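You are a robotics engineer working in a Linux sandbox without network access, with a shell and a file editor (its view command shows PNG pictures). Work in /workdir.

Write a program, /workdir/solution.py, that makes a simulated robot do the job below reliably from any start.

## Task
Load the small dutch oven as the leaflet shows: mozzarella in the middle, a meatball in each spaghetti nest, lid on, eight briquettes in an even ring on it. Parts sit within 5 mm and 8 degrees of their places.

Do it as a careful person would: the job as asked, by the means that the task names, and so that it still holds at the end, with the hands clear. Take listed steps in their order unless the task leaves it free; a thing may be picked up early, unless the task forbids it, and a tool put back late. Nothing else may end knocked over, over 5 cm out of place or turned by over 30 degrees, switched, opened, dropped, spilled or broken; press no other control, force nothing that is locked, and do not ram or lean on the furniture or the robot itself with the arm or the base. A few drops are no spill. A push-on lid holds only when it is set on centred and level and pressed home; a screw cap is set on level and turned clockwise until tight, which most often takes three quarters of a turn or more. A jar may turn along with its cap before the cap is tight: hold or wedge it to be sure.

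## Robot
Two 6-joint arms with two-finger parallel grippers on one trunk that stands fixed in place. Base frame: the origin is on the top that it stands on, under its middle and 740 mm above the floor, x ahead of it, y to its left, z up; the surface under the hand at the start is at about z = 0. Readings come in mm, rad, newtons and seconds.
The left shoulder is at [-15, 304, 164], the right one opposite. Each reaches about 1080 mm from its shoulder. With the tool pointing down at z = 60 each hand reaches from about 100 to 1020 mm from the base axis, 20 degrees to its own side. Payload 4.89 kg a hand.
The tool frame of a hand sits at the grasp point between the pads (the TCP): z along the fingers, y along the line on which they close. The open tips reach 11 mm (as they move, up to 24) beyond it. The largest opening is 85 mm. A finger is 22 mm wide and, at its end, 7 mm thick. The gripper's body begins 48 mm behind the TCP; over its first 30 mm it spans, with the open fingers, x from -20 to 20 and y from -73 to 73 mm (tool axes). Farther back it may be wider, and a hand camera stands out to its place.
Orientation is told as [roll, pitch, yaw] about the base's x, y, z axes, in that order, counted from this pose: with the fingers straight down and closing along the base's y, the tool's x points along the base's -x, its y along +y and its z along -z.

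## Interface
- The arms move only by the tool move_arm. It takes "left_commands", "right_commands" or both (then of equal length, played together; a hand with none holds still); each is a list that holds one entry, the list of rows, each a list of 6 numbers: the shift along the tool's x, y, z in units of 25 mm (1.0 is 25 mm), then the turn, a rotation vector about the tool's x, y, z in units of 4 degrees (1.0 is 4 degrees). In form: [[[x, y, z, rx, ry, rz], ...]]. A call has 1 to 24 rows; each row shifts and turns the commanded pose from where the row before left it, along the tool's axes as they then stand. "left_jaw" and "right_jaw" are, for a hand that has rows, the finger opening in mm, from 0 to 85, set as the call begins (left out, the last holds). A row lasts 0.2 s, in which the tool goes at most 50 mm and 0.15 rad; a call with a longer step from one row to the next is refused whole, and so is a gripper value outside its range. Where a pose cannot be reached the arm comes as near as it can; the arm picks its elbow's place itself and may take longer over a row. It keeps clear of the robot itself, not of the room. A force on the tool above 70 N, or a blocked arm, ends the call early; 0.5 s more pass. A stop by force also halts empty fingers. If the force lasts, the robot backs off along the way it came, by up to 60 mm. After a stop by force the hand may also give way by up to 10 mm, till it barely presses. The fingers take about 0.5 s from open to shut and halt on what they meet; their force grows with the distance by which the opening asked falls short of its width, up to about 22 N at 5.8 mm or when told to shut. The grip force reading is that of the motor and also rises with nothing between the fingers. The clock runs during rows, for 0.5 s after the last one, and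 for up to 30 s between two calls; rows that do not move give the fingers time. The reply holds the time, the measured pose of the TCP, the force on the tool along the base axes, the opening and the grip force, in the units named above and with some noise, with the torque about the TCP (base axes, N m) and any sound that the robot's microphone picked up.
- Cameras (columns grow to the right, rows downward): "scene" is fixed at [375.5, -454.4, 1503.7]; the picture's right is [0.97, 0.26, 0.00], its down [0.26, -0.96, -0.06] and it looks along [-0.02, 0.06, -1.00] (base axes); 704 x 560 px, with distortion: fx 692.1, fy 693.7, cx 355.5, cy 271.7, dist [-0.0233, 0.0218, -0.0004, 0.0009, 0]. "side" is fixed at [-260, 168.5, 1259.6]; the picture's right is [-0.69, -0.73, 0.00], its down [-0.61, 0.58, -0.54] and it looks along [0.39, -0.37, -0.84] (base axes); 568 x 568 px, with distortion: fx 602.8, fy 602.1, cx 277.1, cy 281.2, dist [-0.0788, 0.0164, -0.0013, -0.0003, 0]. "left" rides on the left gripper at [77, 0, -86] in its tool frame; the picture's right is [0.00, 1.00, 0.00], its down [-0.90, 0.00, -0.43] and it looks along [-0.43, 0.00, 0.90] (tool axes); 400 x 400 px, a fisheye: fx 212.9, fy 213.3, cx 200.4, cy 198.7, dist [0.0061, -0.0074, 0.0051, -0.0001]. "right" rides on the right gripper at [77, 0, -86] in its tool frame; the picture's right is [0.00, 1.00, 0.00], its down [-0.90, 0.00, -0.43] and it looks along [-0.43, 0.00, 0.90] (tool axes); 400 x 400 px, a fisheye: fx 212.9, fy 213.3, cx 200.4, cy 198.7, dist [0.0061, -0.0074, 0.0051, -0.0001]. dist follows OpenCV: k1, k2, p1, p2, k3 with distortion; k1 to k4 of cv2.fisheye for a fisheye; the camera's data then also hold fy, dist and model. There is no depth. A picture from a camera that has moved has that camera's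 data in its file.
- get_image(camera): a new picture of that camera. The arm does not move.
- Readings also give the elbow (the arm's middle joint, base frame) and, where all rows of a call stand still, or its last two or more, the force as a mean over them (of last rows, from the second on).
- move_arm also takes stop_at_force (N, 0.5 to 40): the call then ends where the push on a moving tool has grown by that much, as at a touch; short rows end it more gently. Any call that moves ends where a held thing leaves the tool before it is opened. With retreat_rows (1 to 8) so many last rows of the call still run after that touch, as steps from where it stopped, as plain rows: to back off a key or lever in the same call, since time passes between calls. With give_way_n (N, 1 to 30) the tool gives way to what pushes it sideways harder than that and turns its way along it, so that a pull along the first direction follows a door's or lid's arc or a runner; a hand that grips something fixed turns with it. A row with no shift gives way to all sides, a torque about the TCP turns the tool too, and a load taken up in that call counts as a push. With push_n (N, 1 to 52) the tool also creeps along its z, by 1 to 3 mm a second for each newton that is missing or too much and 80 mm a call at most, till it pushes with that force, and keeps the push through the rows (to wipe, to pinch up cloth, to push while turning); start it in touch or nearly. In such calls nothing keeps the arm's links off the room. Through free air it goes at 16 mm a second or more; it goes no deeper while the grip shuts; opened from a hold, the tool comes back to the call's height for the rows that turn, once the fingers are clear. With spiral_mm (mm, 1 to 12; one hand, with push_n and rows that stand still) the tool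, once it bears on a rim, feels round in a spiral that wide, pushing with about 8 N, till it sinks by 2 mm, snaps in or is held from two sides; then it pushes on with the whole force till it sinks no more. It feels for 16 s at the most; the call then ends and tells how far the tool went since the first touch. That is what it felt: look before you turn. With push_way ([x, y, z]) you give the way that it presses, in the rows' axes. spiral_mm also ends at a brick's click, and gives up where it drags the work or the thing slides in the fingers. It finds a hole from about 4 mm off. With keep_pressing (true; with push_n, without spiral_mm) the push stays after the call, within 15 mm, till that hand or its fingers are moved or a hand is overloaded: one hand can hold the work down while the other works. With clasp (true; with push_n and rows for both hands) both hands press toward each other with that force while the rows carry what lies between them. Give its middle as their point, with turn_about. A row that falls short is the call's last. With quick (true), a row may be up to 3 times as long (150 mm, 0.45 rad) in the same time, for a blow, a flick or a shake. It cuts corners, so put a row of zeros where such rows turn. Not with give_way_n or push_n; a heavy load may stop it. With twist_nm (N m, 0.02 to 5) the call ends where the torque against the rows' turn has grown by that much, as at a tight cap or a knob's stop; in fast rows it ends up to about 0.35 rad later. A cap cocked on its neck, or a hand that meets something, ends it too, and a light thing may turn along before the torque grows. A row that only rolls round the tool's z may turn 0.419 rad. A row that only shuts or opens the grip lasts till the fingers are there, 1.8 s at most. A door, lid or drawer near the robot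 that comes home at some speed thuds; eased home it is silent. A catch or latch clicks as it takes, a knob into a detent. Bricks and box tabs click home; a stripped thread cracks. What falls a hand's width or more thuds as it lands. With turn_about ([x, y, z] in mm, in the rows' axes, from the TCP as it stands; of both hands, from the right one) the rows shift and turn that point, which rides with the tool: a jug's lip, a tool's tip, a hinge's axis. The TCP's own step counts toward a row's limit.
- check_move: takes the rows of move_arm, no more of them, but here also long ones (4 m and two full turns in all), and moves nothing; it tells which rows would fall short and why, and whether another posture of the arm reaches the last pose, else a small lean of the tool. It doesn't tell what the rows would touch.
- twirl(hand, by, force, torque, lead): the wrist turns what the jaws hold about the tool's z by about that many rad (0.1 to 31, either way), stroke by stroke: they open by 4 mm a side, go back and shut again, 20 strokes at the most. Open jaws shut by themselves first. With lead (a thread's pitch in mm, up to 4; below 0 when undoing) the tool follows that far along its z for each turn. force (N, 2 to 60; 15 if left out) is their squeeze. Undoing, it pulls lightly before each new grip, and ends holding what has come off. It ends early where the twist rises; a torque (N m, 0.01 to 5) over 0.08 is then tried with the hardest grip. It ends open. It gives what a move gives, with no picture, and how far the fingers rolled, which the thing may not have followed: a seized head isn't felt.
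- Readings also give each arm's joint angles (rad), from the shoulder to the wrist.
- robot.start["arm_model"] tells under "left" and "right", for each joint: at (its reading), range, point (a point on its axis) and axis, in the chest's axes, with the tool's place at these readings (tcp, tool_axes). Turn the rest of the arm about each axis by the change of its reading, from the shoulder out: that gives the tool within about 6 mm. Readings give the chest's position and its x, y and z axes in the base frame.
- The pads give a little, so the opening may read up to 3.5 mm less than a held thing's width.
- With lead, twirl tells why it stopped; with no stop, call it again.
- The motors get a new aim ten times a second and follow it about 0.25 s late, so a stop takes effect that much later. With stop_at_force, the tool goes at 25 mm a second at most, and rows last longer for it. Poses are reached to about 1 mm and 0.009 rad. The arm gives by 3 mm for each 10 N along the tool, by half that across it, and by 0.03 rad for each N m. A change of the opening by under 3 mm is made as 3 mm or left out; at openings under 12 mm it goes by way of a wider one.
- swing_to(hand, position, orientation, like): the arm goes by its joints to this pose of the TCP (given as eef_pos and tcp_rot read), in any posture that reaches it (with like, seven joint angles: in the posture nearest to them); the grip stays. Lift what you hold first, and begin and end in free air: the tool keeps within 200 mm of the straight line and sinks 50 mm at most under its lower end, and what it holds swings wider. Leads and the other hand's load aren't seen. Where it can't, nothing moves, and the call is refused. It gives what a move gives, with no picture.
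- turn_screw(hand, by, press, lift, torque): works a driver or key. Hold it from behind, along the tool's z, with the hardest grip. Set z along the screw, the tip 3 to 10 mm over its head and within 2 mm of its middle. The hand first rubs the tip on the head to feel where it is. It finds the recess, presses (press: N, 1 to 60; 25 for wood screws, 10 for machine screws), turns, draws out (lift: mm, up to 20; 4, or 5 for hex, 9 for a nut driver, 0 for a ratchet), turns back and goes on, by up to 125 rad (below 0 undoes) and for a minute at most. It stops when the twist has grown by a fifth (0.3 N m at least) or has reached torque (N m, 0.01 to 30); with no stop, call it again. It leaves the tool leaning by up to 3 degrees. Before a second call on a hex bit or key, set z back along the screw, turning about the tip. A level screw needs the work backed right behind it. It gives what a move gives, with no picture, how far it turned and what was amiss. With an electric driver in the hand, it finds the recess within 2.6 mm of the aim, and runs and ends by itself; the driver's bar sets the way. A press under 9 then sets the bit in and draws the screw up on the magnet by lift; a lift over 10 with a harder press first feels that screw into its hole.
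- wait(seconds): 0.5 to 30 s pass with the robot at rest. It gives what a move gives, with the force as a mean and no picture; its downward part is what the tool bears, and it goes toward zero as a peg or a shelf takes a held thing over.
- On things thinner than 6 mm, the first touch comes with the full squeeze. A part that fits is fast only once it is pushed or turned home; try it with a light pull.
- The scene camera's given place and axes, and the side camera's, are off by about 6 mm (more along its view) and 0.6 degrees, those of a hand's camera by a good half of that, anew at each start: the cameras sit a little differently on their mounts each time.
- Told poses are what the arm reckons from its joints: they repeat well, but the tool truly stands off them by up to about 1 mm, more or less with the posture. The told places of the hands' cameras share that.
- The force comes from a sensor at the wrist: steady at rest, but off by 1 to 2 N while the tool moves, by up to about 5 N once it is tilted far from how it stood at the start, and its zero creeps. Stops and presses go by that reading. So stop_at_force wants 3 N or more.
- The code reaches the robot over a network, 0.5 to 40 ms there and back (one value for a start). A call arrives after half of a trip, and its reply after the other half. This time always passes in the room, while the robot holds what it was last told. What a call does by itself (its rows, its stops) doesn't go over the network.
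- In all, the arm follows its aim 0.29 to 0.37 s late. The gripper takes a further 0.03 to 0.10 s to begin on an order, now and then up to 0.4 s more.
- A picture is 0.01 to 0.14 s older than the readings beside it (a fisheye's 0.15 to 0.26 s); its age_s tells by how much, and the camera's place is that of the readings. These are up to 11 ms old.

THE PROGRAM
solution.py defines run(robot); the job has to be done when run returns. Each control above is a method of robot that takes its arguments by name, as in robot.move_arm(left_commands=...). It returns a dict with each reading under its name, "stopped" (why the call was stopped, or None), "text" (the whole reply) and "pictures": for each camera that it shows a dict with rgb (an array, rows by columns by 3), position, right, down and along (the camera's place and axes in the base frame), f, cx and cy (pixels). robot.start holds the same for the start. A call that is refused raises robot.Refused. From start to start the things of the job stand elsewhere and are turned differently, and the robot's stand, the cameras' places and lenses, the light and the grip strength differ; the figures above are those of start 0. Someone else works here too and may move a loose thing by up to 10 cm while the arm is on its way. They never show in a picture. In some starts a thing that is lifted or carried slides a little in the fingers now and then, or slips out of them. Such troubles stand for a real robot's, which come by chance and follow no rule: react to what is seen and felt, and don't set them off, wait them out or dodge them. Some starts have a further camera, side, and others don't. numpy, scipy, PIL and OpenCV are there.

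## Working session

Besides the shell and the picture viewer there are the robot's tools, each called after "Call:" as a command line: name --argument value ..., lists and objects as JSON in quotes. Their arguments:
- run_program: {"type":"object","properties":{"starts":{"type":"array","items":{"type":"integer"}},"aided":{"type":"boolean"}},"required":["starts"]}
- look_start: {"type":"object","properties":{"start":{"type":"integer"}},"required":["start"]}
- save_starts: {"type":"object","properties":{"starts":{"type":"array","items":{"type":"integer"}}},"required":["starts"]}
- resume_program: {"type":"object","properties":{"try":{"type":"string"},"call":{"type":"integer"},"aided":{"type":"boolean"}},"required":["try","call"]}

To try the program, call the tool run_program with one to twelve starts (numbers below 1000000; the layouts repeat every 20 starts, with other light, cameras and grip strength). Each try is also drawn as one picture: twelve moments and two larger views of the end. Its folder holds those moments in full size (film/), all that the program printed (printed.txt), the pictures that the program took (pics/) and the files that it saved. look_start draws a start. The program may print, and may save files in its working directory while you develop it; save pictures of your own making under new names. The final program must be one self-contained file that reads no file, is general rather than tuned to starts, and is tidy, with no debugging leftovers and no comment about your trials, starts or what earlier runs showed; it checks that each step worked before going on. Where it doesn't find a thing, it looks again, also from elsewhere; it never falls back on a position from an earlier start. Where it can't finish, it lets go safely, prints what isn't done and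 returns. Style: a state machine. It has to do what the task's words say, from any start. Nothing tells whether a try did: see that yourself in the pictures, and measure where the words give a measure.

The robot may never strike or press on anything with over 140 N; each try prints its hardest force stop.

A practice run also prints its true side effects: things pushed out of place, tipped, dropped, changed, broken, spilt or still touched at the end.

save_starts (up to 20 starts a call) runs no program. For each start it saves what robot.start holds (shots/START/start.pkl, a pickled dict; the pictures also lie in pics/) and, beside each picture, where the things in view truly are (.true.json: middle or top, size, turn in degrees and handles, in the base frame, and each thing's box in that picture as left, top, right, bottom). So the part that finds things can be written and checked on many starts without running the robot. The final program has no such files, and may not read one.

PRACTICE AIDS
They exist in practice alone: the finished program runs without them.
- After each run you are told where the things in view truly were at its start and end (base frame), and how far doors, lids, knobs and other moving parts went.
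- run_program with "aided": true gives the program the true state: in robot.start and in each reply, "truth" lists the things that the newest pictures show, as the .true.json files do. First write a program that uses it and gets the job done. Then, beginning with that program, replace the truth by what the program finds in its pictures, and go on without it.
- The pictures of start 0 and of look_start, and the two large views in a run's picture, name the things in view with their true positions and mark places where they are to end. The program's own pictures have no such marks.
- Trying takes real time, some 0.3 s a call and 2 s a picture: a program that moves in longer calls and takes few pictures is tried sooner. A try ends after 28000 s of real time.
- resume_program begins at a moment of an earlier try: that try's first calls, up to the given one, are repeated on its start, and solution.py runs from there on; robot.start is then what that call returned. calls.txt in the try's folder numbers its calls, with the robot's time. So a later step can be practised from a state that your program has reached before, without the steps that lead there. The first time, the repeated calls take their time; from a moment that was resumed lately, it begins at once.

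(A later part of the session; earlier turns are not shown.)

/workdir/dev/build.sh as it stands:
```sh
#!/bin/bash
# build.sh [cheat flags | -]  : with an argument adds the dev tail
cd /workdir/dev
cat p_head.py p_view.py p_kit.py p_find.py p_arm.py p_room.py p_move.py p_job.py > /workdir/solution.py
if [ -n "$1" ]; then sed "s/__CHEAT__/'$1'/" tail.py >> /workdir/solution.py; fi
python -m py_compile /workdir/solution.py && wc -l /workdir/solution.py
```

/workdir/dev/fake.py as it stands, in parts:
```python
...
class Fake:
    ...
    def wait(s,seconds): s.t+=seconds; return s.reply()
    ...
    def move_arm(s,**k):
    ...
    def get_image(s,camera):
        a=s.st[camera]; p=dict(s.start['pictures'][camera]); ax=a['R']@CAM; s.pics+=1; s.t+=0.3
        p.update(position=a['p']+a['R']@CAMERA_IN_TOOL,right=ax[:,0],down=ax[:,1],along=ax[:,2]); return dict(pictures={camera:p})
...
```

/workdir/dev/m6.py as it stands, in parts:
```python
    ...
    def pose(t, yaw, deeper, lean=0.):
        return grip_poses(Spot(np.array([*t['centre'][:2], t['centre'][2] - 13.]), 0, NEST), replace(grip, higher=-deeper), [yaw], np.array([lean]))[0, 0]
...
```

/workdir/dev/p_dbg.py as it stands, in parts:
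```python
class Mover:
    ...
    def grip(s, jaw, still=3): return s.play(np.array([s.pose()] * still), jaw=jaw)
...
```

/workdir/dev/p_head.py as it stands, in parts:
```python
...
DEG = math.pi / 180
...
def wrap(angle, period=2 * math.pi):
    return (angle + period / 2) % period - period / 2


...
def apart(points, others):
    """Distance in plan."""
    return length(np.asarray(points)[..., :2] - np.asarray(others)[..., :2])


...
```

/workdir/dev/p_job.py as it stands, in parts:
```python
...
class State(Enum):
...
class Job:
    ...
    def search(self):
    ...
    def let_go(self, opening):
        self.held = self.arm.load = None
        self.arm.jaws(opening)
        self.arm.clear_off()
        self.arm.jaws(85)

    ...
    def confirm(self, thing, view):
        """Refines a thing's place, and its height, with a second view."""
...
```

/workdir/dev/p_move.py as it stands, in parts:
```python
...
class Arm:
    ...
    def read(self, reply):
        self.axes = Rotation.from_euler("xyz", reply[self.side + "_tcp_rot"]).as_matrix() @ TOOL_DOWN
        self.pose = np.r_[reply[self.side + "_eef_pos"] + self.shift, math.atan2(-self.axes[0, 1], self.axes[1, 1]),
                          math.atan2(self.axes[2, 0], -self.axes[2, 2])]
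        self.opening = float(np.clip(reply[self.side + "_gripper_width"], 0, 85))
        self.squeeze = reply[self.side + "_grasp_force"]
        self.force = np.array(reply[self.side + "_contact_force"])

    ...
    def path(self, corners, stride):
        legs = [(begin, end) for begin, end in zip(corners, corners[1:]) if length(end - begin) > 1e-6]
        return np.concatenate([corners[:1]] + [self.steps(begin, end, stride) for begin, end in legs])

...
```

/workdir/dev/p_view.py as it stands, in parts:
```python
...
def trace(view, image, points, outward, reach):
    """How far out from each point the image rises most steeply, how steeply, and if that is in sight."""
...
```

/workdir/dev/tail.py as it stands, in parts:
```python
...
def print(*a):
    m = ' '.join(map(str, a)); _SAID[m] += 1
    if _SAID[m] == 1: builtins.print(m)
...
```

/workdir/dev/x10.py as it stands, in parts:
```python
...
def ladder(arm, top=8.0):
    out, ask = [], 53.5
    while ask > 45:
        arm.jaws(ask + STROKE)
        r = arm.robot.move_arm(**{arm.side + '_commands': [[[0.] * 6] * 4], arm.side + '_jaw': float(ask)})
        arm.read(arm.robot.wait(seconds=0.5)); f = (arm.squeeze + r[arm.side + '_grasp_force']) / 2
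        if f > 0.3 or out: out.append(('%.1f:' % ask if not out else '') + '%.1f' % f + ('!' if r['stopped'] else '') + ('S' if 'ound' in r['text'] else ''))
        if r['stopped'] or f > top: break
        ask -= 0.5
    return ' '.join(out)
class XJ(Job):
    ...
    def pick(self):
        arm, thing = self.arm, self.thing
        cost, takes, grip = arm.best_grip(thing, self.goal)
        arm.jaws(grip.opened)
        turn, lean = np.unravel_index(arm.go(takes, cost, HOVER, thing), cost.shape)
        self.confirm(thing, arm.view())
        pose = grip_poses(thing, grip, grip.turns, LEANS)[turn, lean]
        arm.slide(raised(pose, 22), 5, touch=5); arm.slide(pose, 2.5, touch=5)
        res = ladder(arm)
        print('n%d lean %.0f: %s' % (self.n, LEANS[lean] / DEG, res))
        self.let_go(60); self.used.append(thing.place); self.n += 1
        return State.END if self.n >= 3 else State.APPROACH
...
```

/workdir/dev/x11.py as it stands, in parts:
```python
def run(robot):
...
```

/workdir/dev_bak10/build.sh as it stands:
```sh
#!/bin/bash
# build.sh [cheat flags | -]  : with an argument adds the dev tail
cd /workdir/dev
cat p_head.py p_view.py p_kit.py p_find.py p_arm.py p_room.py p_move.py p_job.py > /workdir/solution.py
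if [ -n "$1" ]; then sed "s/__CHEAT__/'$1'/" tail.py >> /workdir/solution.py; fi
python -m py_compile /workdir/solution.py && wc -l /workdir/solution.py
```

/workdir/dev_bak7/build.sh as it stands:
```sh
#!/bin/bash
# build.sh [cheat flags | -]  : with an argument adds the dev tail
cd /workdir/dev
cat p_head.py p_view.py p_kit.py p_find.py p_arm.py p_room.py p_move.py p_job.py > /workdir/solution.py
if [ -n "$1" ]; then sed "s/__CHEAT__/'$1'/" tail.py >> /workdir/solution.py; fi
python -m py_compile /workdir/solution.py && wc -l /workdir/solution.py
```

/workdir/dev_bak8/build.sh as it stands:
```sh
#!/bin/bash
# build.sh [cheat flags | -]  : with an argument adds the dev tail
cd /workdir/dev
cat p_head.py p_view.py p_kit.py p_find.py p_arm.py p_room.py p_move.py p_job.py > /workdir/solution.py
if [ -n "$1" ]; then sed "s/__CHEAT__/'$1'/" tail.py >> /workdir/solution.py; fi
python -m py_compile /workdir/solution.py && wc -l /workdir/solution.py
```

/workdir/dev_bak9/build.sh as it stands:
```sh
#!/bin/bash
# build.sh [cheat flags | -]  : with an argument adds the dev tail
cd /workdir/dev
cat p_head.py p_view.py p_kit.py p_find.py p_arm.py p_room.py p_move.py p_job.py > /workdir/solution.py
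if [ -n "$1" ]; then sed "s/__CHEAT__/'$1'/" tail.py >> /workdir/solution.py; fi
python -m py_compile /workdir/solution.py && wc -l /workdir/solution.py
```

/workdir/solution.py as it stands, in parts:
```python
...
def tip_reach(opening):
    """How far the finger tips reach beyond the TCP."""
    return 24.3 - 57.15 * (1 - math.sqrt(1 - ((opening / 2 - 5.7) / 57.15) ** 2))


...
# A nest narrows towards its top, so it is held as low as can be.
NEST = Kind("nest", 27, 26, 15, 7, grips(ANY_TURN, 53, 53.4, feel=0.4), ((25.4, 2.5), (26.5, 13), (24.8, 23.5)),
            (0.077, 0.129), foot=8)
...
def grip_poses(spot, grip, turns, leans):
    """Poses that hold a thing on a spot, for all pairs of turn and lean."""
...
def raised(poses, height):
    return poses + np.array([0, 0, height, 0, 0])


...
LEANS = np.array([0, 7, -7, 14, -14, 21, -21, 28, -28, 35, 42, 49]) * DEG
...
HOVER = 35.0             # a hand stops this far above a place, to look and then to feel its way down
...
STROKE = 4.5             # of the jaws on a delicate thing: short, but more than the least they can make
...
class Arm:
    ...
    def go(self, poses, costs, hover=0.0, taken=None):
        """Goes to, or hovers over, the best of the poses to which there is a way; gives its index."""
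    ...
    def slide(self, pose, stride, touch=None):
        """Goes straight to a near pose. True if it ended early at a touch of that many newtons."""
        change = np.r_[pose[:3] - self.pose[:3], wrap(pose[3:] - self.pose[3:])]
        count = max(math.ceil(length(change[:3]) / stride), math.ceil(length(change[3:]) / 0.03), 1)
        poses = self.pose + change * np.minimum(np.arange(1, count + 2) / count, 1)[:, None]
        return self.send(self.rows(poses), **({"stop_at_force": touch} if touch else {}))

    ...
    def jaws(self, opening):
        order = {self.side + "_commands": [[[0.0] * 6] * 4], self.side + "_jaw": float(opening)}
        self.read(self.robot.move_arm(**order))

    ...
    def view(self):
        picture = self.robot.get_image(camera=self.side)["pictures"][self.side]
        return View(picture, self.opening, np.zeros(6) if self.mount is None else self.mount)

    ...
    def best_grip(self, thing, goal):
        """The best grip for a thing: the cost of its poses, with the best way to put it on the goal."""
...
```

View /workdir/pics/o72.png

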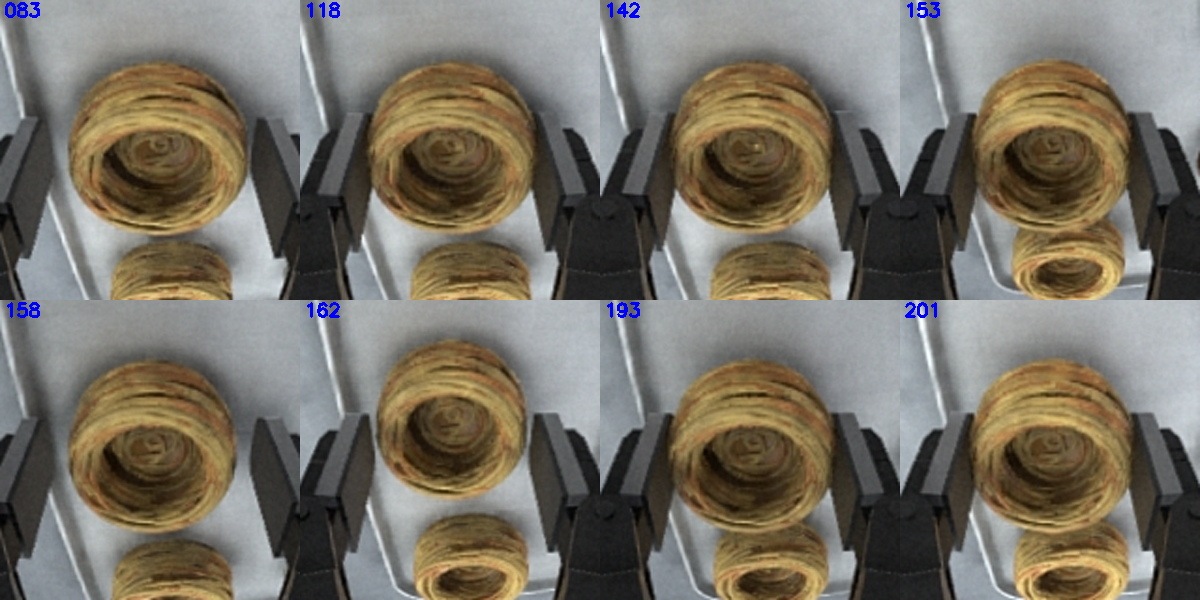

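```bash
cd /workdir/dev
cat > t74.py <<'E'
from lib import *
import re
rows=[]
for f in sorted(glob.glob('/workdir/runs/03[56]_start*/trace.txt')+glob.glob('/workdir/runs/04[68]_start*/trace.txt')):
    T=open(f).read(); L=pickle.load(open(f[:-9]+'log.pkl','rb')); run=f.split('/')[-2]
    B=re.split(r'\n(?=[A-Z])',T)
    for i,b in enumerate(B):
        if not re.match('PICK[^\n]*nest',b): continue
        m=re.search(r'pic (\d+)',b); js=re.findall(r'jaw ([\d.]+) \[([^\]]*)\]([^\n]*)',b)
        if not m or len(js)<2: continue
        l=L[int(m[1])]; p=np.array(js[-1][1].split(),float)
        t=min([t for t in l['truth'] if 'nest' in t['name']],key=lambda t:apart(np.array(t['centre']),p))
        sq=re.findall(r'mean squeeze ([\d.]+)',b); nb=B[i+1]
        later=re.findall(r'mean squeeze ([\d.]+)',nb) if nb.startswith('PLACE') else []
        out='BEHIND' if 'behind' in b else 'MISS' if 'SNAG' in b else 'FELL' if 'no longer' in nb else ''
        ih=re.search(r'in hand (.*)',nb)
        rows.append((run[:3]>'04',abs(wrap(l['pose'][3]/DEG+90-t['yaw'],45)),float(js[-1][0]),l['pose'][4]/DEG,sq[-2:],later[:1],out,any('left the' in j[2] for j in js),run,ih and ih[1]))
for deep in (False,True):
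    print('deep',deep)
    for a in range(0,23,4):
        r=sorted([x for x in rows if x[0]==deep and a<=x[1]<a+4],key=lambda x:x[2])
        print(a,len(r),' '.join('%.1f%s%s'%(x[2],x[6][:1],'!'*x[7]) for x in r))
        if deep: print('      end force',' '.join('%.1f'%float(x[5][0]) if x[5] else '-' for x in r))
Y={136:[(229,180,-93),(224,98,-23),(219,16,47)],140:[(300,-44,-115),(265,-118,-45),(230,-193,25)],142:[(290,-132,-106),(268,-211,-36),(246,-290,34)]}
for s,N in Y.items():
    for f in sorted(glob.glob(f'/workdir/runs/049_start{s}/pics/*t.json')):
        d=json.load(open(f))
        if d['position'][2]<185:
            r=np.array(d['right']); yaw=math.atan2(r[1],r[0]); tilt=math.atan2(.43,.9); z=-np.array(d['down'])*math.sin(tilt)+np.array(d['along'])*math.cos(tilt); x=-np.array(d['down'])*math.cos(tilt)-np.array(d['along'])*math.sin(tilt)
            tcp=np.array(d['position'])-77*x+86*z; n=min(N,key=lambda n:apart(n,tcp))
            if apart(n,tcp)<12 and tcp[2]<80: print(s,os.path.basename(f)[:3],n,'dir %.0f'%abs(wrap(yaw/DEG-n[2],45)),'lean %.0f'%(math.acos(-z[2])/DEG))
E
python t74.py
```

```text
deep False
0 5 52.5 52.8 53.0 53.0 53.4
4 17 52.4 52.5 52.5 52.5 52.5 52.5 52.5 52.6 52.6 52.6 52.6 52.6 52.6 52.9 52.9 53.4 53.4
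8 12 52.0 52.1 52.2 52.2 52.2 52.2 52.2 52.5 52.6 52.6 52.6 52.6
12 13 50.6 50.9 50.9 50.9 51.0 51.0 51.3 51.4 51.4 51.4 51.4B 51.7 52.2
16 18 48.9! 49.2 49.5 49.7 49.8B 49.8 50.2 50.4 50.4 50.6 50.6B 50.6B 50.6 50.6 50.8 50.8 51.0 51.4
20 7 48.7 49.4B 49.4 49.9B 50.2 50.4B 50.6
deep True
0 16 52.3 52.5 52.5 52.6 52.7 52.8 52.8 52.8 52.9 52.9 52.9 53.0 53.4F 53.4 53.4 53.4
      end force 0.9 0.9 1.0 1.0 1.4 1.0 1.3 1.0 0.9 0.9 1.1 1.0 0.0 1.0 1.0 1.3
4 14 52.0 52.2 52.3 52.4 52.5 52.5 52.5 52.6 52.6 52.7 52.7 52.8 53.0 53.0F
      end force 1.2 1.1 1.3 1.3 1.0 1.2 1.3 0.9 1.5 1.1 0.9 1.0 1.0 0.1
8 11 51.5 51.9 51.9 52.1 52.1 52.1 52.2 52.2 52.2 52.3 52.6
      end force 1.2 1.2 1.2 1.1 1.2 1.0 1.2 0.9 1.1 1.2 1.2
12 7 50.7 51.1 51.1 51.2 51.3 51.4 51.5
      end force 1.1 1.1 1.3 1.4 1.0 0.6 1.0
16 16 48.7 49.9 50.1 50.2 50.2 50.3 50.6 50.7 50.7 50.7 50.7 50.8 50.8 51.0 51.1 51.1
      end force 1.9 1.8 1.6 1.4 1.5 1.4 1.0 1.2 1.1 1.1 0.9 1.1 1.3 1.1 1.6 1.0
20 4 48.8 50.0! 50.8 51.0
      end force 1.4 1.8 0.9 1.4
136 105 (219, 16, 47) dir 17 lean 0
136 203 (224, 98, -23) dir 22 lean 7
136 283 (229, 180, -93) dir 3 lean 14
136 339 (229, 180, -93) dir 18 lean 14
140 076 (230, -193, 25) dir 10 lean 7
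140 142 (265, -118, -45) dir 15 lean 7
140 228 (300, -44, -115) dir 5 lean 14
140 280 (300, -44, -115) dir 5 lean 14
142 093 (268, -211, -36) dir 6 lean 0
142 154 (246, -290, 34) dir 19 lean 21
142 264 (290, -132, -106) dir 16 lean 14
142 341 (246, -290, 34) dir 19 lean 14
```

```bash
cd /workdir/runs
python - <<'E'
import glob,re,collections
R=collections.OrderedDict()
for f in sorted(glob.glob('0*_start*/trace.txt')):
    run=f.split('/')[0]
    for b in re.split(r'\n(?=[A-Z])',open(f).read()):
        if re.match('PICK[^\n]*mozz',b):
            js=re.findall(r'jaw ([\d.]+) \[[^\n]* w ([\d.]+) g ([\d.]+)([^\n]*)',b)
            if len(js)>1: R.setdefault(run[:3],[]).append('%s>%s/%s%s'%(js[-1][0],js[-1][1],js[-1][2],'!'*any(j[3].strip()!='' for j in js)))
for r,v in R.items():
    if int(r)<26: print(r,' '.join(v))
E
for d in 01[6-9]* 02[0-9]*; do if grep -q -i mozz $d/solution.py && [ ! -f $d/trace.txt ]; then echo == $d; head -12 $d/printed.txt | cut -c1-170; fi; done 2>/dev/null | head -70
```

```text
011 34.5>35.3/1.8
012 34.5>35.2/2.9 20.0>30.3/28.0 20.0>30.9/28.0 20.0>30.3/27.7 20.0>29.1/24.6 34.5>35.3/2.1 34.5>35.3/1.5 34.5>35.2/1.5 34.5>35.2/1.7 34.5>35.3/1.9
013 34.2>35.2/1.9 34.2>35.1/2.5 34.2>35.3/1.2 34.2>35.2/2.5 34.2>35.1/2.6 34.2>35.1/1.7 34.2>34.7/2.4 34.2>35.2/1.4
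014 34.2>35.3/2.0 34.2>35.2/1.9 34.2>35.1/2.3 34.2>34.8/2.7 34.2>35.1/1.9 34.2>34.7/1.6 34.2>34.7/1.2 34.2>35.2/2.0 34.2>35.2/1.2! 34.2>35.2/2.6 34.2>35.3/1.5 34.2>35.2/2.3 34.2>35.2/2.6 34.2>34.7/2.2
015 33.8>34.3/4.9 33.8>34.0/0.3! 33.8>34.4/0.2 33.8>34.0/0.9! 33.8>34.4/0.1 33.8>34.4/0.2 33.8>34.4/0.6 33.8>34.4/0.7 33.8>34.0/0.0 33.8>34.4/0.1 33.8>34.0/0.1! 33.8>35.4/1.9! 33.8>34.7/0.9 33.8>35.2/2.4! 33.8>34.8/2.0 33.8>33.6/0.0! 33.8>34.4/0.1 33.8>34.0/0.2 33.8>34.4/0.2 33.8>34.0/0.0 33.8>34.4/0.0 33.8>34.4/0.0 33.8>34.0/0.1 33.8>34.0/0.1 33.8>33.6/0.0! 33.8>34.0/0.0! 33.8>34.7/1.1 33.8>35.0/2.3 33.8>34.7/1.7! 33.8>34.7/0.6! 33.8>34.7/2.1 33.8>36.0/0.1! 33.8>34.4/0.1! 33.8>34.4/0.0 33.8>33.9/0.0 33.8>33.9/0.0 33.8>33.9/0.0 33.8>33.9/0.1 33.8>33.9/0.1 33.8>34.4/0.0 33.8>34.4/0.9! 33.8>34.9/1.5 33.8>34.9/0.7 33.8>34.4/0.6 33.8>34.9/1.4 33.8>34.4/0.9 33.8>34.9/0.7 33.8>34.9/1.3 33.8>35.2/2.8 33.8>34.0/0.1! 33.8>34.4/0.9
025 35.00>35.5/1.3 34.95>35.2/1.8 34.70>35.2/1.6 35.00>35.5/0.7 34.75>35.1/1.6 35.00>35.5/1.5 34.55>34.8/1.7 35.00>35.5/0.9 34.75>35.2/1.6 34.75>35.2/1.2
== 026_start68
{'name': 'spaghetti nest', 'centre': [294.0, -268.0, 17.0], 'size': [54.0, 54.0, 26.0], 'yaw': 48.0, 'tilt': 0, 'foot_top_z': [4.0, 30.0]} [ 296.3 -266.3   70.     0.5   
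nest 0 0.6/0.4 -0.2/1.3 -0.5/2.7 -0.5/2.7 -0.8/5.5 [-1.4 -0.4  5.5]
nest 7 0.4/-0.2 -0.5/1.2 -0.8/2.6 -0.8/2.6 -1.1/5.4 [-1.1  0.5  5.4]
nest 14 0.0/-0.0 0.0/-0.1 -0.7/1.6 -0.9/2.7 -1.0/3.2 [-0.2 -0.7  3.2]
nest 21 0.8/0.2 -0.1/0.0 -0.2/0.1 -0.9/1.4 -1.1/3.1 [-0.8  0.   3.1]
nest 28 -0.9/1.0 -1.0/2.5 -1.1/2.7 -1.1/2.8 -1.4/6.6 [-0.   1.5  6.5]
table 0 2.0/0.3 0.8/0.3 0.8/-0.1 0.4/1.5 0.4/3.1 [-1.  -0.2  3.1]
table 7 1.8/0.2 1.0/0.1 0.1/1.5 0.1/1.5 0.0/3.5 [-0.3 -0.6  3.5]
table 14 1.8/-0.3 0.8/-0.2 0.8/-0.2 0.2/1.4 0.2/3.3 [-0.9 -0.5  3.3]
table 21 1.8/-0.3 0.8/-0.3 0.8/-0.3 -0.2/0.3 -0.1/3.4 [-0.8 -0.7  3.4]
table 28 1.5/0.3 1.5/0.3 0.6/0.1 0.1/0.7 0.1/3.2 [-0.8 -0.7  3.2]
== 027_start68
above 0 ask 25 w 28.1 g 8.8
  creep [229.0, -153.0, 63.0] 0 [229.0, -153.0, 62.0] 1 28.1 8.6
   1>0 z32>29 d1 [26.4/4.1] snag stopped in row 3 (right hand): the held thing left the tool; the commanded pose is now the measured one
above 2 ask 26 w 27.6 g 4.1
  creep [226.0, -214.0, 62.0] 5 [226.0, -214.0, 61.0] 5 27.2 2.9
   5>0 z29>29 d1 [27.2/2.4] snag stopped in row 3 (right hand): the held thing left the tool; the commanded pose is now the measured one
above 3.5 ask 26.5 w 27.6 g 1.0
  creep [224.0, -273.0, 18.0] 0 [224.0, -273.0, 18.0] 0 27.2 0.0
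   0>0 z18>18 d70 [27.2/0.0] 0>0 z18>18 d70 [27.2/0.0] 0>0 z18>18 d70 [27.2/0.1] 0>0 z18>18 d70 [26.8/0.1] 0>0 z18>18 d70 [27.2/0.1] 0>0 z18>18 d70 [26.8/0.1] 0>0 z18>18 
== 028_start68
[ 383.2 -506.6   99.7   -1.     0.4] [([378.0, -500.0, 80.0], 0), ([300.0, -546.0, 46.0], 0), ([299.0, -457.0, 46.0], 0), ([378.0, -500.0, 46.0], 0)]
93.5[ 0.3 -0.2 -0.3] 93.5[ 0.3 -0.2 -0.3] 92.5[ 0.1  0.1 -0.2] 91.3[ 0.1 -0.3  0. ] 91.3[ 0.2 -0.3  0. ] 90.1[0.4 0.  0.2] 89.7[0.2 0.2 2.5] 89.9[-1.6  0.2  4.5]
[ 383.2 -506.6   89.9   -1.1    0.4] [([378.0, -500.0, 70.0], 1), ([300.0, -546.0, 46.0], 0), ([299.0, -457.0, 46.0], 0), ([378.0, -500.0, 46.0], 0)]
True 90.0 [-0.3  0.   0.9]
True 89.7 [ 0.1 -0.5  0.8]
True 89.9 [-0.3 -0.5  0.8]
True 90.0 [-0.5  0.   0.1]
True 90.1 [-0.3 -0.4  0.9]
True 89.8 [-0.6 -0.1  0.8]
== 029_start68
[ 383.4 -506.5   90.    -1.     0.4] [-0.6  0.4  2.9] [  -2. -176.    8.] [57.7 -0.1 11.2] [ 441.1 -506.6  101.2] [-23.4  49.9 -20.6] [ 5.5 -0.8 -8.3]
```

```bash
cd /workdir/runs; python - <<'E'
import glob,re,collections
N=collections.Counter(); D=collections.defaultdict(list); S=collections.defaultdict(list)
for f in sorted(glob.glob('0*_start*/trace.txt')):
    run=f.split('/')[0]
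    if int(run[:3])<14 or 37<=int(run[:3])<=45 or int(run[:3])==47: continue
    B=re.split(r'\n(?=[A-Z])',open(f).read())
    for i,b in enumerate(B):
        h=b.split('\n')[0].split()
        if h[0] not in('PICK','PLACE'): continue
        k=h[-1]+('' if h[-1]!='nest' else '-firm' if int(run[:3])<33 else '-light')
        if h[0]=='PLACE':
            N[k]+=1; m=re.search(r'in hand \[([^\]]*)\] tilt (\d+)',b)
            if m and 'SNAG' not in b:
                v=[float(x) for x in m[1].split()]
                if max(map(abs,v))>3.5 or int(m[2])>12: S[k].append(run[9:])
        s=re.search('SNAG (.*)',b)
        if s and re.search('left the tool|no longer|behind',s[1]): D[k].append(run[9:]+h[0][1].lower())
for k in N: print(k,N[k],'drops',D[k],'slides',S[k])
E
```

```text
mozzarella 96 drops ['36i', '39i', '41i', '41i', '43i', '43i', '43l', '44i', '45i', '46i', '46i', '49i', '49i', '51i', '51i', '53i', '53l', '53l', '53l', '53l', '53l', '59i', '59l'] slides []
nest-firm 145 drops ['46i'] slides []
meatball 268 drops ['77i', '99l', '109i', '118i'] slides ['30', '53', '65', '77', '99', '107', '109']
lid 96 drops ['45l'] slides []
briquette 735 drops [] slides ['28', '35', '44', '46', '49', '46', '60', '72', '77', '86', '77', '83', '91', '98', '107', '107', '108', '109', '119', '122', '124', '125', '125', '130', '17']
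nest-light 134 drops ['104i', '104i', '105i', '105i', '107i', '108i', '108i', '116l', '119l'] slides ['102', '86', '86', '91', '108']
```

```bash
cd /workdir/dev
python - <<'E'
s=open('x10.py').read()
s=s.replace("while ask > 45:","while ask > 43.5:")
s=s.replace("""        res = ladder(arm)
        print('n%d lean %.0f: %s' % (self.n, LEANS[lean] / DEG, res))
""","""        for k in range(2):
            res = ladder(arm)
            t = min([t for t in self.robot.get_image(camera=arm.side)['truth'] if 'nest' in t['name']], key=lambda t: apart(np.array(t['centre']), arm.pose))
            tip = arm.pose[2] - tip_reach(arm.opening) * math.cos(arm.pose[4]) - 4
            print('dir %.0f lean %.0f tip %.1f: %s' % (abs(wrap(arm.pose[3] / DEG + 90 - t['yaw'], 45)), LEANS[lean] / DEG, tip, res))
            if k == 0:
                arm.jaws(61); arm.slide(grip_poses(thing, grip, [grip.turns[turn] + 20 * DEG], LEANS)[0, lean], 2.5, touch=5)
""")
open('x12.py','w').write(s)
E
./build.sh; sed -i 's/NEST = Kind("nest", 27, 26, 15, 7,/NEST = Kind("nest", 27, 26, 21, 6.5,/' ../solution.py; cat x12.py >> ../solution.py; python -m py_compile ../solution.py; grep -n '^NEST = ' ../solution.py
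```

```text
1640 /workdir/solution.py
247:NEST = Kind("nest", 27, 26, 21, 6.5, grips(ANY_TURN, 53, 53.4, feel=0.4), ((25.4, 2.5), (26.5, 13), (24.8, 23.5)),
```

Call:
run_program --starts '[86,136,140,119]' --aided true

```text
start 86: the program ran to its end; ended at 438 s after 308 calls; force stops 0; side effects: pasta nest broken; picture: runs/052_start86/film.png
truly, at the start (base frame, mm): small oven lid middle [236.0, -814.0, 26.0], turned 116.0 degrees; mozzarella piece middle [167.0, -115.0, 15.0], turned 106.0 degrees; spaghetti nest middle [237.0, -104.0, 17.0], turned -74.0 degrees; frozen meatball middle [184.0, -173.0, 18.0], turned -74.0 degrees; spaghetti nest middle [259.0, -183.0, 17.0], turned -4.0 degrees; frozen meatball middle [200.0, -231.0, 18.0], turned 26.0 degrees; spaghetti nest middle [281.0, -262.0, 17.0], turned 66.0 degrees; frozen meatball middle [216.0, -288.0, 18.0], turned 126.0 degrees; quick-light briquette middle [418.0, -85.0, 17.0], turned -89.0 degrees; quick-light briquette middle [418.0, -153.0, 17.0], turned -85.0 degrees; quick-light briquette middle [418.0, -221.0, 17.0], turned -92.0 degrees; quick-light briquette middle [417.0, -289.0, 17.0], turned -95.0 degrees; quick-light briquette middle [486.0, -85.0, 17.0], turned -97.0 degrees; quick-light briquette middle [486.0, -153.0, 17.0], turned -96.0 degrees; quick-light briquette middle [486.0, -221.0, 17.0], turned -91.0 degrees; quick-light briquette middle [485.0, -289.0, 17.0], turned -97.0 degrees
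truly, at the end (base frame, mm): small oven lid middle [236.0, -814.0, 26.0], turned 116.0 degrees; mozzarella piece middle [167.0, -115.0, 15.0], turned 106.0 degrees; spaghetti nest middle [238.0, -102.0, 17.0], turned -68.0 degrees; frozen meatball middle [184.0, -173.0, 18.0], turned -74.0 degrees; spaghetti nest middle [260.0, -182.0, 17.0], turned -7.0 degrees; frozen meatball middle [200.0, -231.0, 18.0], turned 26.0 degrees; spaghetti nest middle [281.0, -262.0, 17.0], turned 68.0 degrees; frozen meatball middle [216.0, -288.0, 18.0], turned 126.0 degrees; quick-light briquette middle [418.0, -85.0, 17.0], turned -89.0 degrees; quick-light briquette middle [418.0, -153.0, 17.0], turned -85.0 degrees; quick-light briquette middle [418.0, -221.0, 17.0], turned -92.0 degrees; quick-light briquette middle [417.0, -289.0, 17.0], turned -95.0 degrees; quick-light briquette middle [486.0, -85.0, 17.0], turned -97.0 degrees; quick-light briquette middle [486.0, -153.0, 17.0], turned -96.0 degrees; quick-light briquette middle [486.0, -221.0, 17.0], turned -91.0 degrees; quick-light briquette middle [485.0, -289.0, 17.0], turned -97.0 degrees
dir 22 lean 7 tip 14.4: 49.0:1.4 1.4 2.1 3.1 2.3 5.5 4.7 6.3 7.1 7.7 10.8
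dir 3 lean 7 tip 15.9: 52.0:1.2 1.7 2.6 3.2 3.5 0.8!
dir 22 lean 0 tip 13.5: 49.5:1.3 1.9 1.4 4.5 2.6 2.2 4.7 0.4!
dir 3 lean 0 tip 14.1: 50.0:1.1 1.0 0.3!
dir 22 lean 0 tip 13.3: 50.5:1.2 0.3 4.6 2.5 3.0 3.9 0.9!
dir 2 lean 0 tip 14.0: 51.0:0.9 1.4 2.2 2.5 3.0 3.4 5.6!

start 136: the program ran to its end; ended at 436 s after 295 calls; force stops 0; side effects: none; picture: runs/052_start136/film.png
truly, at the start (base frame, mm): small oven lid middle [290.0, -481.0, 26.0], turned -159.0 degrees; mozzarella piece middle [159.0, 192.0, 15.0], turned 87.0 degrees; spaghetti nest middle [229.0, 180.0, 17.0], turned -93.0 degrees; frozen meatball middle [156.0, 132.0, 18.0], turned -93.0 degrees; spaghetti nest middle [224.0, 98.0, 17.0], turned -23.0 degrees; frozen meatball middle [152.0, 72.0, 18.0], turned 7.0 degrees; spaghetti nest middle [219.0, 16.0, 17.0], turned 47.0 degrees; frozen meatball middle [149.0, 12.0, 18.0], turned 107.0 degrees; quick-light briquette middle [416.0, 202.0, 17.0], turned -84.0 degrees; quick-light briquette middle [422.0, 134.0, 17.0], turned -80.0 degrees; quick-light briquette middle [428.0, 66.0, 17.0], turned -87.0 degrees; quick-light briquette middle [434.0, -2.0, 17.0], turned -90.0 degrees; quick-light briquette middle [484.0, 207.0, 17.0], turned -92.0 degrees; quick-light briquette middle [489.0, 140.0, 17.0], turned -91.0 degrees; quick-light briquette middle [495.0, 72.0, 17.0], turned -86.0 degrees; quick-light briquette middle [501.0, 4.0, 17.0], turned -92.0 degrees
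truly, at the end (base frame, mm): small oven lid middle [290.0, -481.0, 26.0], turned -159.0 degrees; mozzarella piece middle [159.0, 192.0, 15.0], turned 87.0 degrees; spaghetti nest middle [229.0, 180.0, 17.0], turned -96.0 degrees; frozen meatball middle [156.0, 132.0, 18.0], turned -93.0 degrees; spaghetti nest middle [224.0, 98.0, 17.0], turned -17.0 degrees; frozen meatball middle [152.0, 72.0, 18.0], turned 7.0 degrees; spaghetti nest middle [219.0, 16.0, 17.0], turned 44.0 degrees; frozen meatball middle [149.0, 12.0, 18.0], turned 107.0 degrees; quick-light briquette middle [416.0, 202.0, 17.0], turned -84.0 degrees; quick-light briquette middle [422.0, 134.0, 17.0], turned -80.0 degrees; quick-light briquette middle [428.0, 66.0, 17.0], turned -87.0 degrees; quick-light briquette middle [434.0, -2.0, 17.0], turned -90.0 degrees; quick-light briquette middle [484.0, 207.0, 17.0], turned -92.0 degrees; quick-light briquette middle [489.0, 140.0, 17.0], turned -91.0 degrees; quick-light briquette middle [495.0, 72.0, 17.0], turned -86.0 degrees; quick-light briquette middle [501.0, 4.0, 17.0], turned -92.0 degrees
dir 16 lean 0 tip 14.4: 51.0:0.6 1.3 1.8 3.1 2.6 3.2 4.4 5.9 5.7 7.4 7.6 8.4
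dir 9 lean 0 tip 14.9: 52.0:0.3 0.3 1.1 1.5 2.1 3.8!
dir 9 lean 0 tip 14.6: 52.5:0.4 0.0 0.6 1.6 2.5 2.2 2.2!
dir 22 lean 0 tip 13.7: 49.0:1.0 1.9 1.9 2.5 4.6 0.9!
dir 21 lean -14 tip 14.0: 49.5:1.2 0.6 0.1!
dir 4 lean -14 tip 14.2: 51.0:1.4 1.9 2.2 2.6 4.6 5.1 5.1 7.1 7.3 9.9

start 140: the program ran to its end; ended at 421 s after 293 calls; force stops 0; side effects: pasta nest broken; pasta nest broken; pasta nest broken; picture: runs/052_start140/film.png
truly, at the start (base frame, mm): small oven lid middle [244.0, -683.0, 26.0], turned 104.0 degrees; mozzarella piece middle [240.0, -7.0, 15.0], turned 65.0 degrees; spaghetti nest middle [300.0, -44.0, 17.0], turned -115.0 degrees; frozen meatball middle [214.0, -61.0, 18.0], turned -115.0 degrees; spaghetti nest middle [265.0, -118.0, 17.0], turned -45.0 degrees; frozen meatball middle [188.0, -116.0, 18.0], turned -15.0 degrees; spaghetti nest middle [230.0, -193.0, 17.0], turned 25.0 degrees; frozen meatball middle [163.0, -170.0, 18.0], turned 85.0 degrees; quick-light briquette middle [436.0, -4.0, 17.0], turned -83.0 degrees; quick-light briquette middle [443.0, -72.0, 17.0], turned -79.0 degrees; quick-light briquette middle [450.0, -140.0, 17.0], turned -86.0 degrees; quick-light briquette middle [457.0, -207.0, 17.0], turned -89.0 degrees; quick-light briquette middle [504.0, 3.0, 17.0], turned -91.0 degrees; quick-light briquette middle [511.0, -65.0, 17.0], turned -90.0 degrees; quick-light briquette middle [517.0, -133.0, 17.0], turned -85.0 degrees; quick-light briquette middle [524.0, -200.0, 17.0], turned -91.0 degrees
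truly, at the end (base frame, mm): small oven lid middle [244.0, -683.0, 26.0], turned 104.0 degrees; mozzarella piece middle [240.0, -7.0, 15.0], turned 65.0 degrees; spaghetti nest middle [301.0, -44.0, 17.0], turned -112.0 degrees; frozen meatball middle [214.0, -61.0, 18.0], turned -115.0 degrees; spaghetti nest middle [266.0, -120.0, 17.0], turned -47.0 degrees; frozen meatball middle [188.0, -116.0, 18.0], turned -15.0 degrees; spaghetti nest middle [230.0, -194.0, 17.0], turned 26.0 degrees; frozen meatball middle [163.0, -170.0, 18.0], turned 85.0 degrees; quick-light briquette middle [436.0, -4.0, 17.0], turned -83.0 degrees; quick-light briquette middle [443.0, -72.0, 17.0], turned -79.0 degrees; quick-light briquette middle [450.0, -140.0, 17.0], turned -86.0 degrees; quick-light briquette middle [457.0, -207.0, 17.0], turned -89.0 degrees; quick-light briquette middle [504.0, 3.0, 17.0], turned -91.0 degrees; quick-light briquette middle [511.0, -65.0, 17.0], turned -90.0 degrees; quick-light briquette middle [517.0, -133.0, 17.0], turned -85.0 degrees; quick-light briquette middle [524.0, -200.0, 17.0], turned -91.0 degrees
dir 11 lean 7 tip 13.4: 53.0:0.3 0.0 0.2 1.4 1.1 5.1 3.2 3.6 0.0!
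dir 9 lean 7 tip 13.5: 49.0:1.0 1.4 2.5 2.9 3.5 6.2 5.5 6.6 7.0 9.8
dir 16 lean 0 tip 13.1: 50.5:1.4 2.2 2.2 2.9 3.9 2.3!
dir 8 lean 0 tip 13.2: 49.5:1.2 1.1 1.1!
dir 22 lean 0 tip 13.2: 49.5:1.2 1.6 1.7 5.4 2.9 3.0 8.0!
dir 3 lean 0 tip 13.6: 53.0:0.6 0.1 1.1 2.3 2.6 3.3 0.7!

start 119: the program ran to its end; ended at 447 s after 289 calls; force stops 0; side effects: pasta nest broken; picture: runs/052_start119/film.png
truly, at the start (base frame, mm): small oven lid middle [348.0, -413.0, 26.0], turned -116.0 degrees; mozzarella piece middle [185.0, 286.0, 15.0], turned 98.0 degrees; spaghetti nest middle [255.0, 288.0, 17.0], turned -82.0 degrees; frozen meatball middle [193.0, 226.0, 18.0], turned -82.0 degrees; spaghetti nest middle [267.0, 207.0, 17.0], turned -12.0 degrees; frozen meatball middle [202.0, 167.0, 18.0], turned 18.0 degrees; spaghetti nest middle [279.0, 125.0, 17.0], turned 58.0 degrees; frozen meatball middle [211.0, 107.0, 18.0], turned 118.0 degrees; quick-light briquette middle [410.0, 285.0, 17.0], turned -85.0 degrees; quick-light briquette middle [415.0, 218.0, 17.0], turned -81.0 degrees; quick-light briquette middle [420.0, 150.0, 17.0], turned -88.0 degrees; quick-light briquette middle [425.0, 82.0, 17.0], turned -91.0 degrees; quick-light briquette middle [478.0, 290.0, 17.0], turned -93.0 degrees; quick-light briquette middle [483.0, 222.0, 17.0], turned -92.0 degrees; quick-light briquette middle [488.0, 155.0, 17.0], turned -87.0 degrees; quick-light briquette middle [492.0, 87.0, 17.0], turned -93.0 degrees
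truly, at the end (base frame, mm): small oven lid middle [348.0, -413.0, 26.0], turned -116.0 degrees; mozzarella piece middle [185.0, 286.0, 15.0], turned 98.0 degrees; spaghetti nest middle [255.0, 288.0, 17.0], turned -82.0 degrees; frozen meatball middle [193.0, 226.0, 18.0], turned -82.0 degrees; spaghetti nest middle [268.0, 207.0, 17.0], turned -9.0 degrees; frozen meatball middle [202.0, 167.0, 18.0], turned 18.0 degrees; spaghetti nest middle [279.0, 126.0, 17.0], turned 57.0 degrees; frozen meatball middle [211.0, 107.0, 18.0], turned 118.0 degrees; quick-light briquette middle [410.0, 285.0, 17.0], turned -85.0 degrees; quick-light briquette middle [415.0, 218.0, 17.0], turned -81.0 degrees; quick-light briquette middle [420.0, 150.0, 17.0], turned -88.0 degrees; quick-light briquette middle [425.0, 82.0, 17.0], turned -91.0 degrees; quick-light briquette middle [478.0, 290.0, 17.0], turned -93.0 degrees; quick-light briquette middle [483.0, 222.0, 17.0], turned -92.0 degrees; quick-light briquette middle [488.0, 155.0, 17.0], turned -87.0 degrees; quick-light briquette middle [492.0, 87.0, 17.0], turned -93.0 degrees
dir 18 lean 0 tip 13.3: 50.0:1.5 1.5 1.5 2.1 1.6!
dir 7 lean 0 tip 13.1: 50.5:0.9 1.4 2.2 2.8 2.0!
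dir 21 lean -14 tip 12.8: 50.0:1.8 1.6 2.2 2.4 0.1!
dir 1 lean -14 tip 13.4: 53.5:0.4 0.1 0.2 1.3 0.6 1.2 1.7 2.6 3.3 5.8!
dir 9 lean 14 tip 14.1: 52.5:0.7 0.5 1.3 1.8 2.9 3.0 4.7 5.8 6.3 8.9
dir 12 lean 14 tip 12.9: 51.5:0.8 1.5 2.2 3.0 2.8 2.5!
```

```bash
cd /workdir/dev
cat > x13.py <<'E'


class XJ(Job):
    n = 0
    used = []
    def open_step(self): return 1
    def pick(self):
        arm, thing = self.arm, self.thing
        cost, takes, grip = arm.best_grip(thing, self.goal)
        arm.jaws(grip.opened)
        turn, lean = np.unravel_index(arm.go(takes, cost, HOVER, thing), cost.shape)
        self.confirm(thing, arm.view())
        pose = grip_poses(thing, grip, grip.turns, LEANS)[turn, lean]
        arm.slide(raised(pose, 22), 5, touch=5); arm.slide(pose, 2.5, touch=5)
        def jaw(ask):
            r = arm.robot.move_arm(**{arm.side + '_commands': [[[0.] * 6] * 4], arm.side + '_jaw': float(ask)})
            arm.read(arm.robot.wait(seconds=0.5)); return (arm.squeeze + r[arm.side + '_grasp_force']) / 2, bool(r['stopped'])
        def light(ask):
            while ask > 44:
                arm.jaws(ask + STROKE)
                if jaw(ask)[0] > 0.8: break
                ask -= 0.5
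            return ask
        w = light(53.5); out = ['%.1f' % w]
        for k in range(6):
            if k % 2: arm.jaws(63)
            f, st = jaw(w - 4.5)
            arm.jaws(60); w2 = light(w + 0.5)
            out.append('%s%.1f%s>%.1f' % ('eb'[k % 2], f, '!' * st, w2))
            if w2 < w - 1.6: out.append('DENT'); break
            w = w2
        print(*out)
        self.let_go(60); self.used.append(thing.place); self.n += 1
        return State.END if self.n >= 3 else State.APPROACH
    def spares(self): return [t for t in Job.spares(self) if all(apart(t.place, p) > 20 for p in self.used)]
def run(robot): XJ(robot).run()
E
./build.sh; cat x13.py >> ../solution.py; python -m py_compile ../solution.py
```

```text
1640 /workdir/solution.py
```

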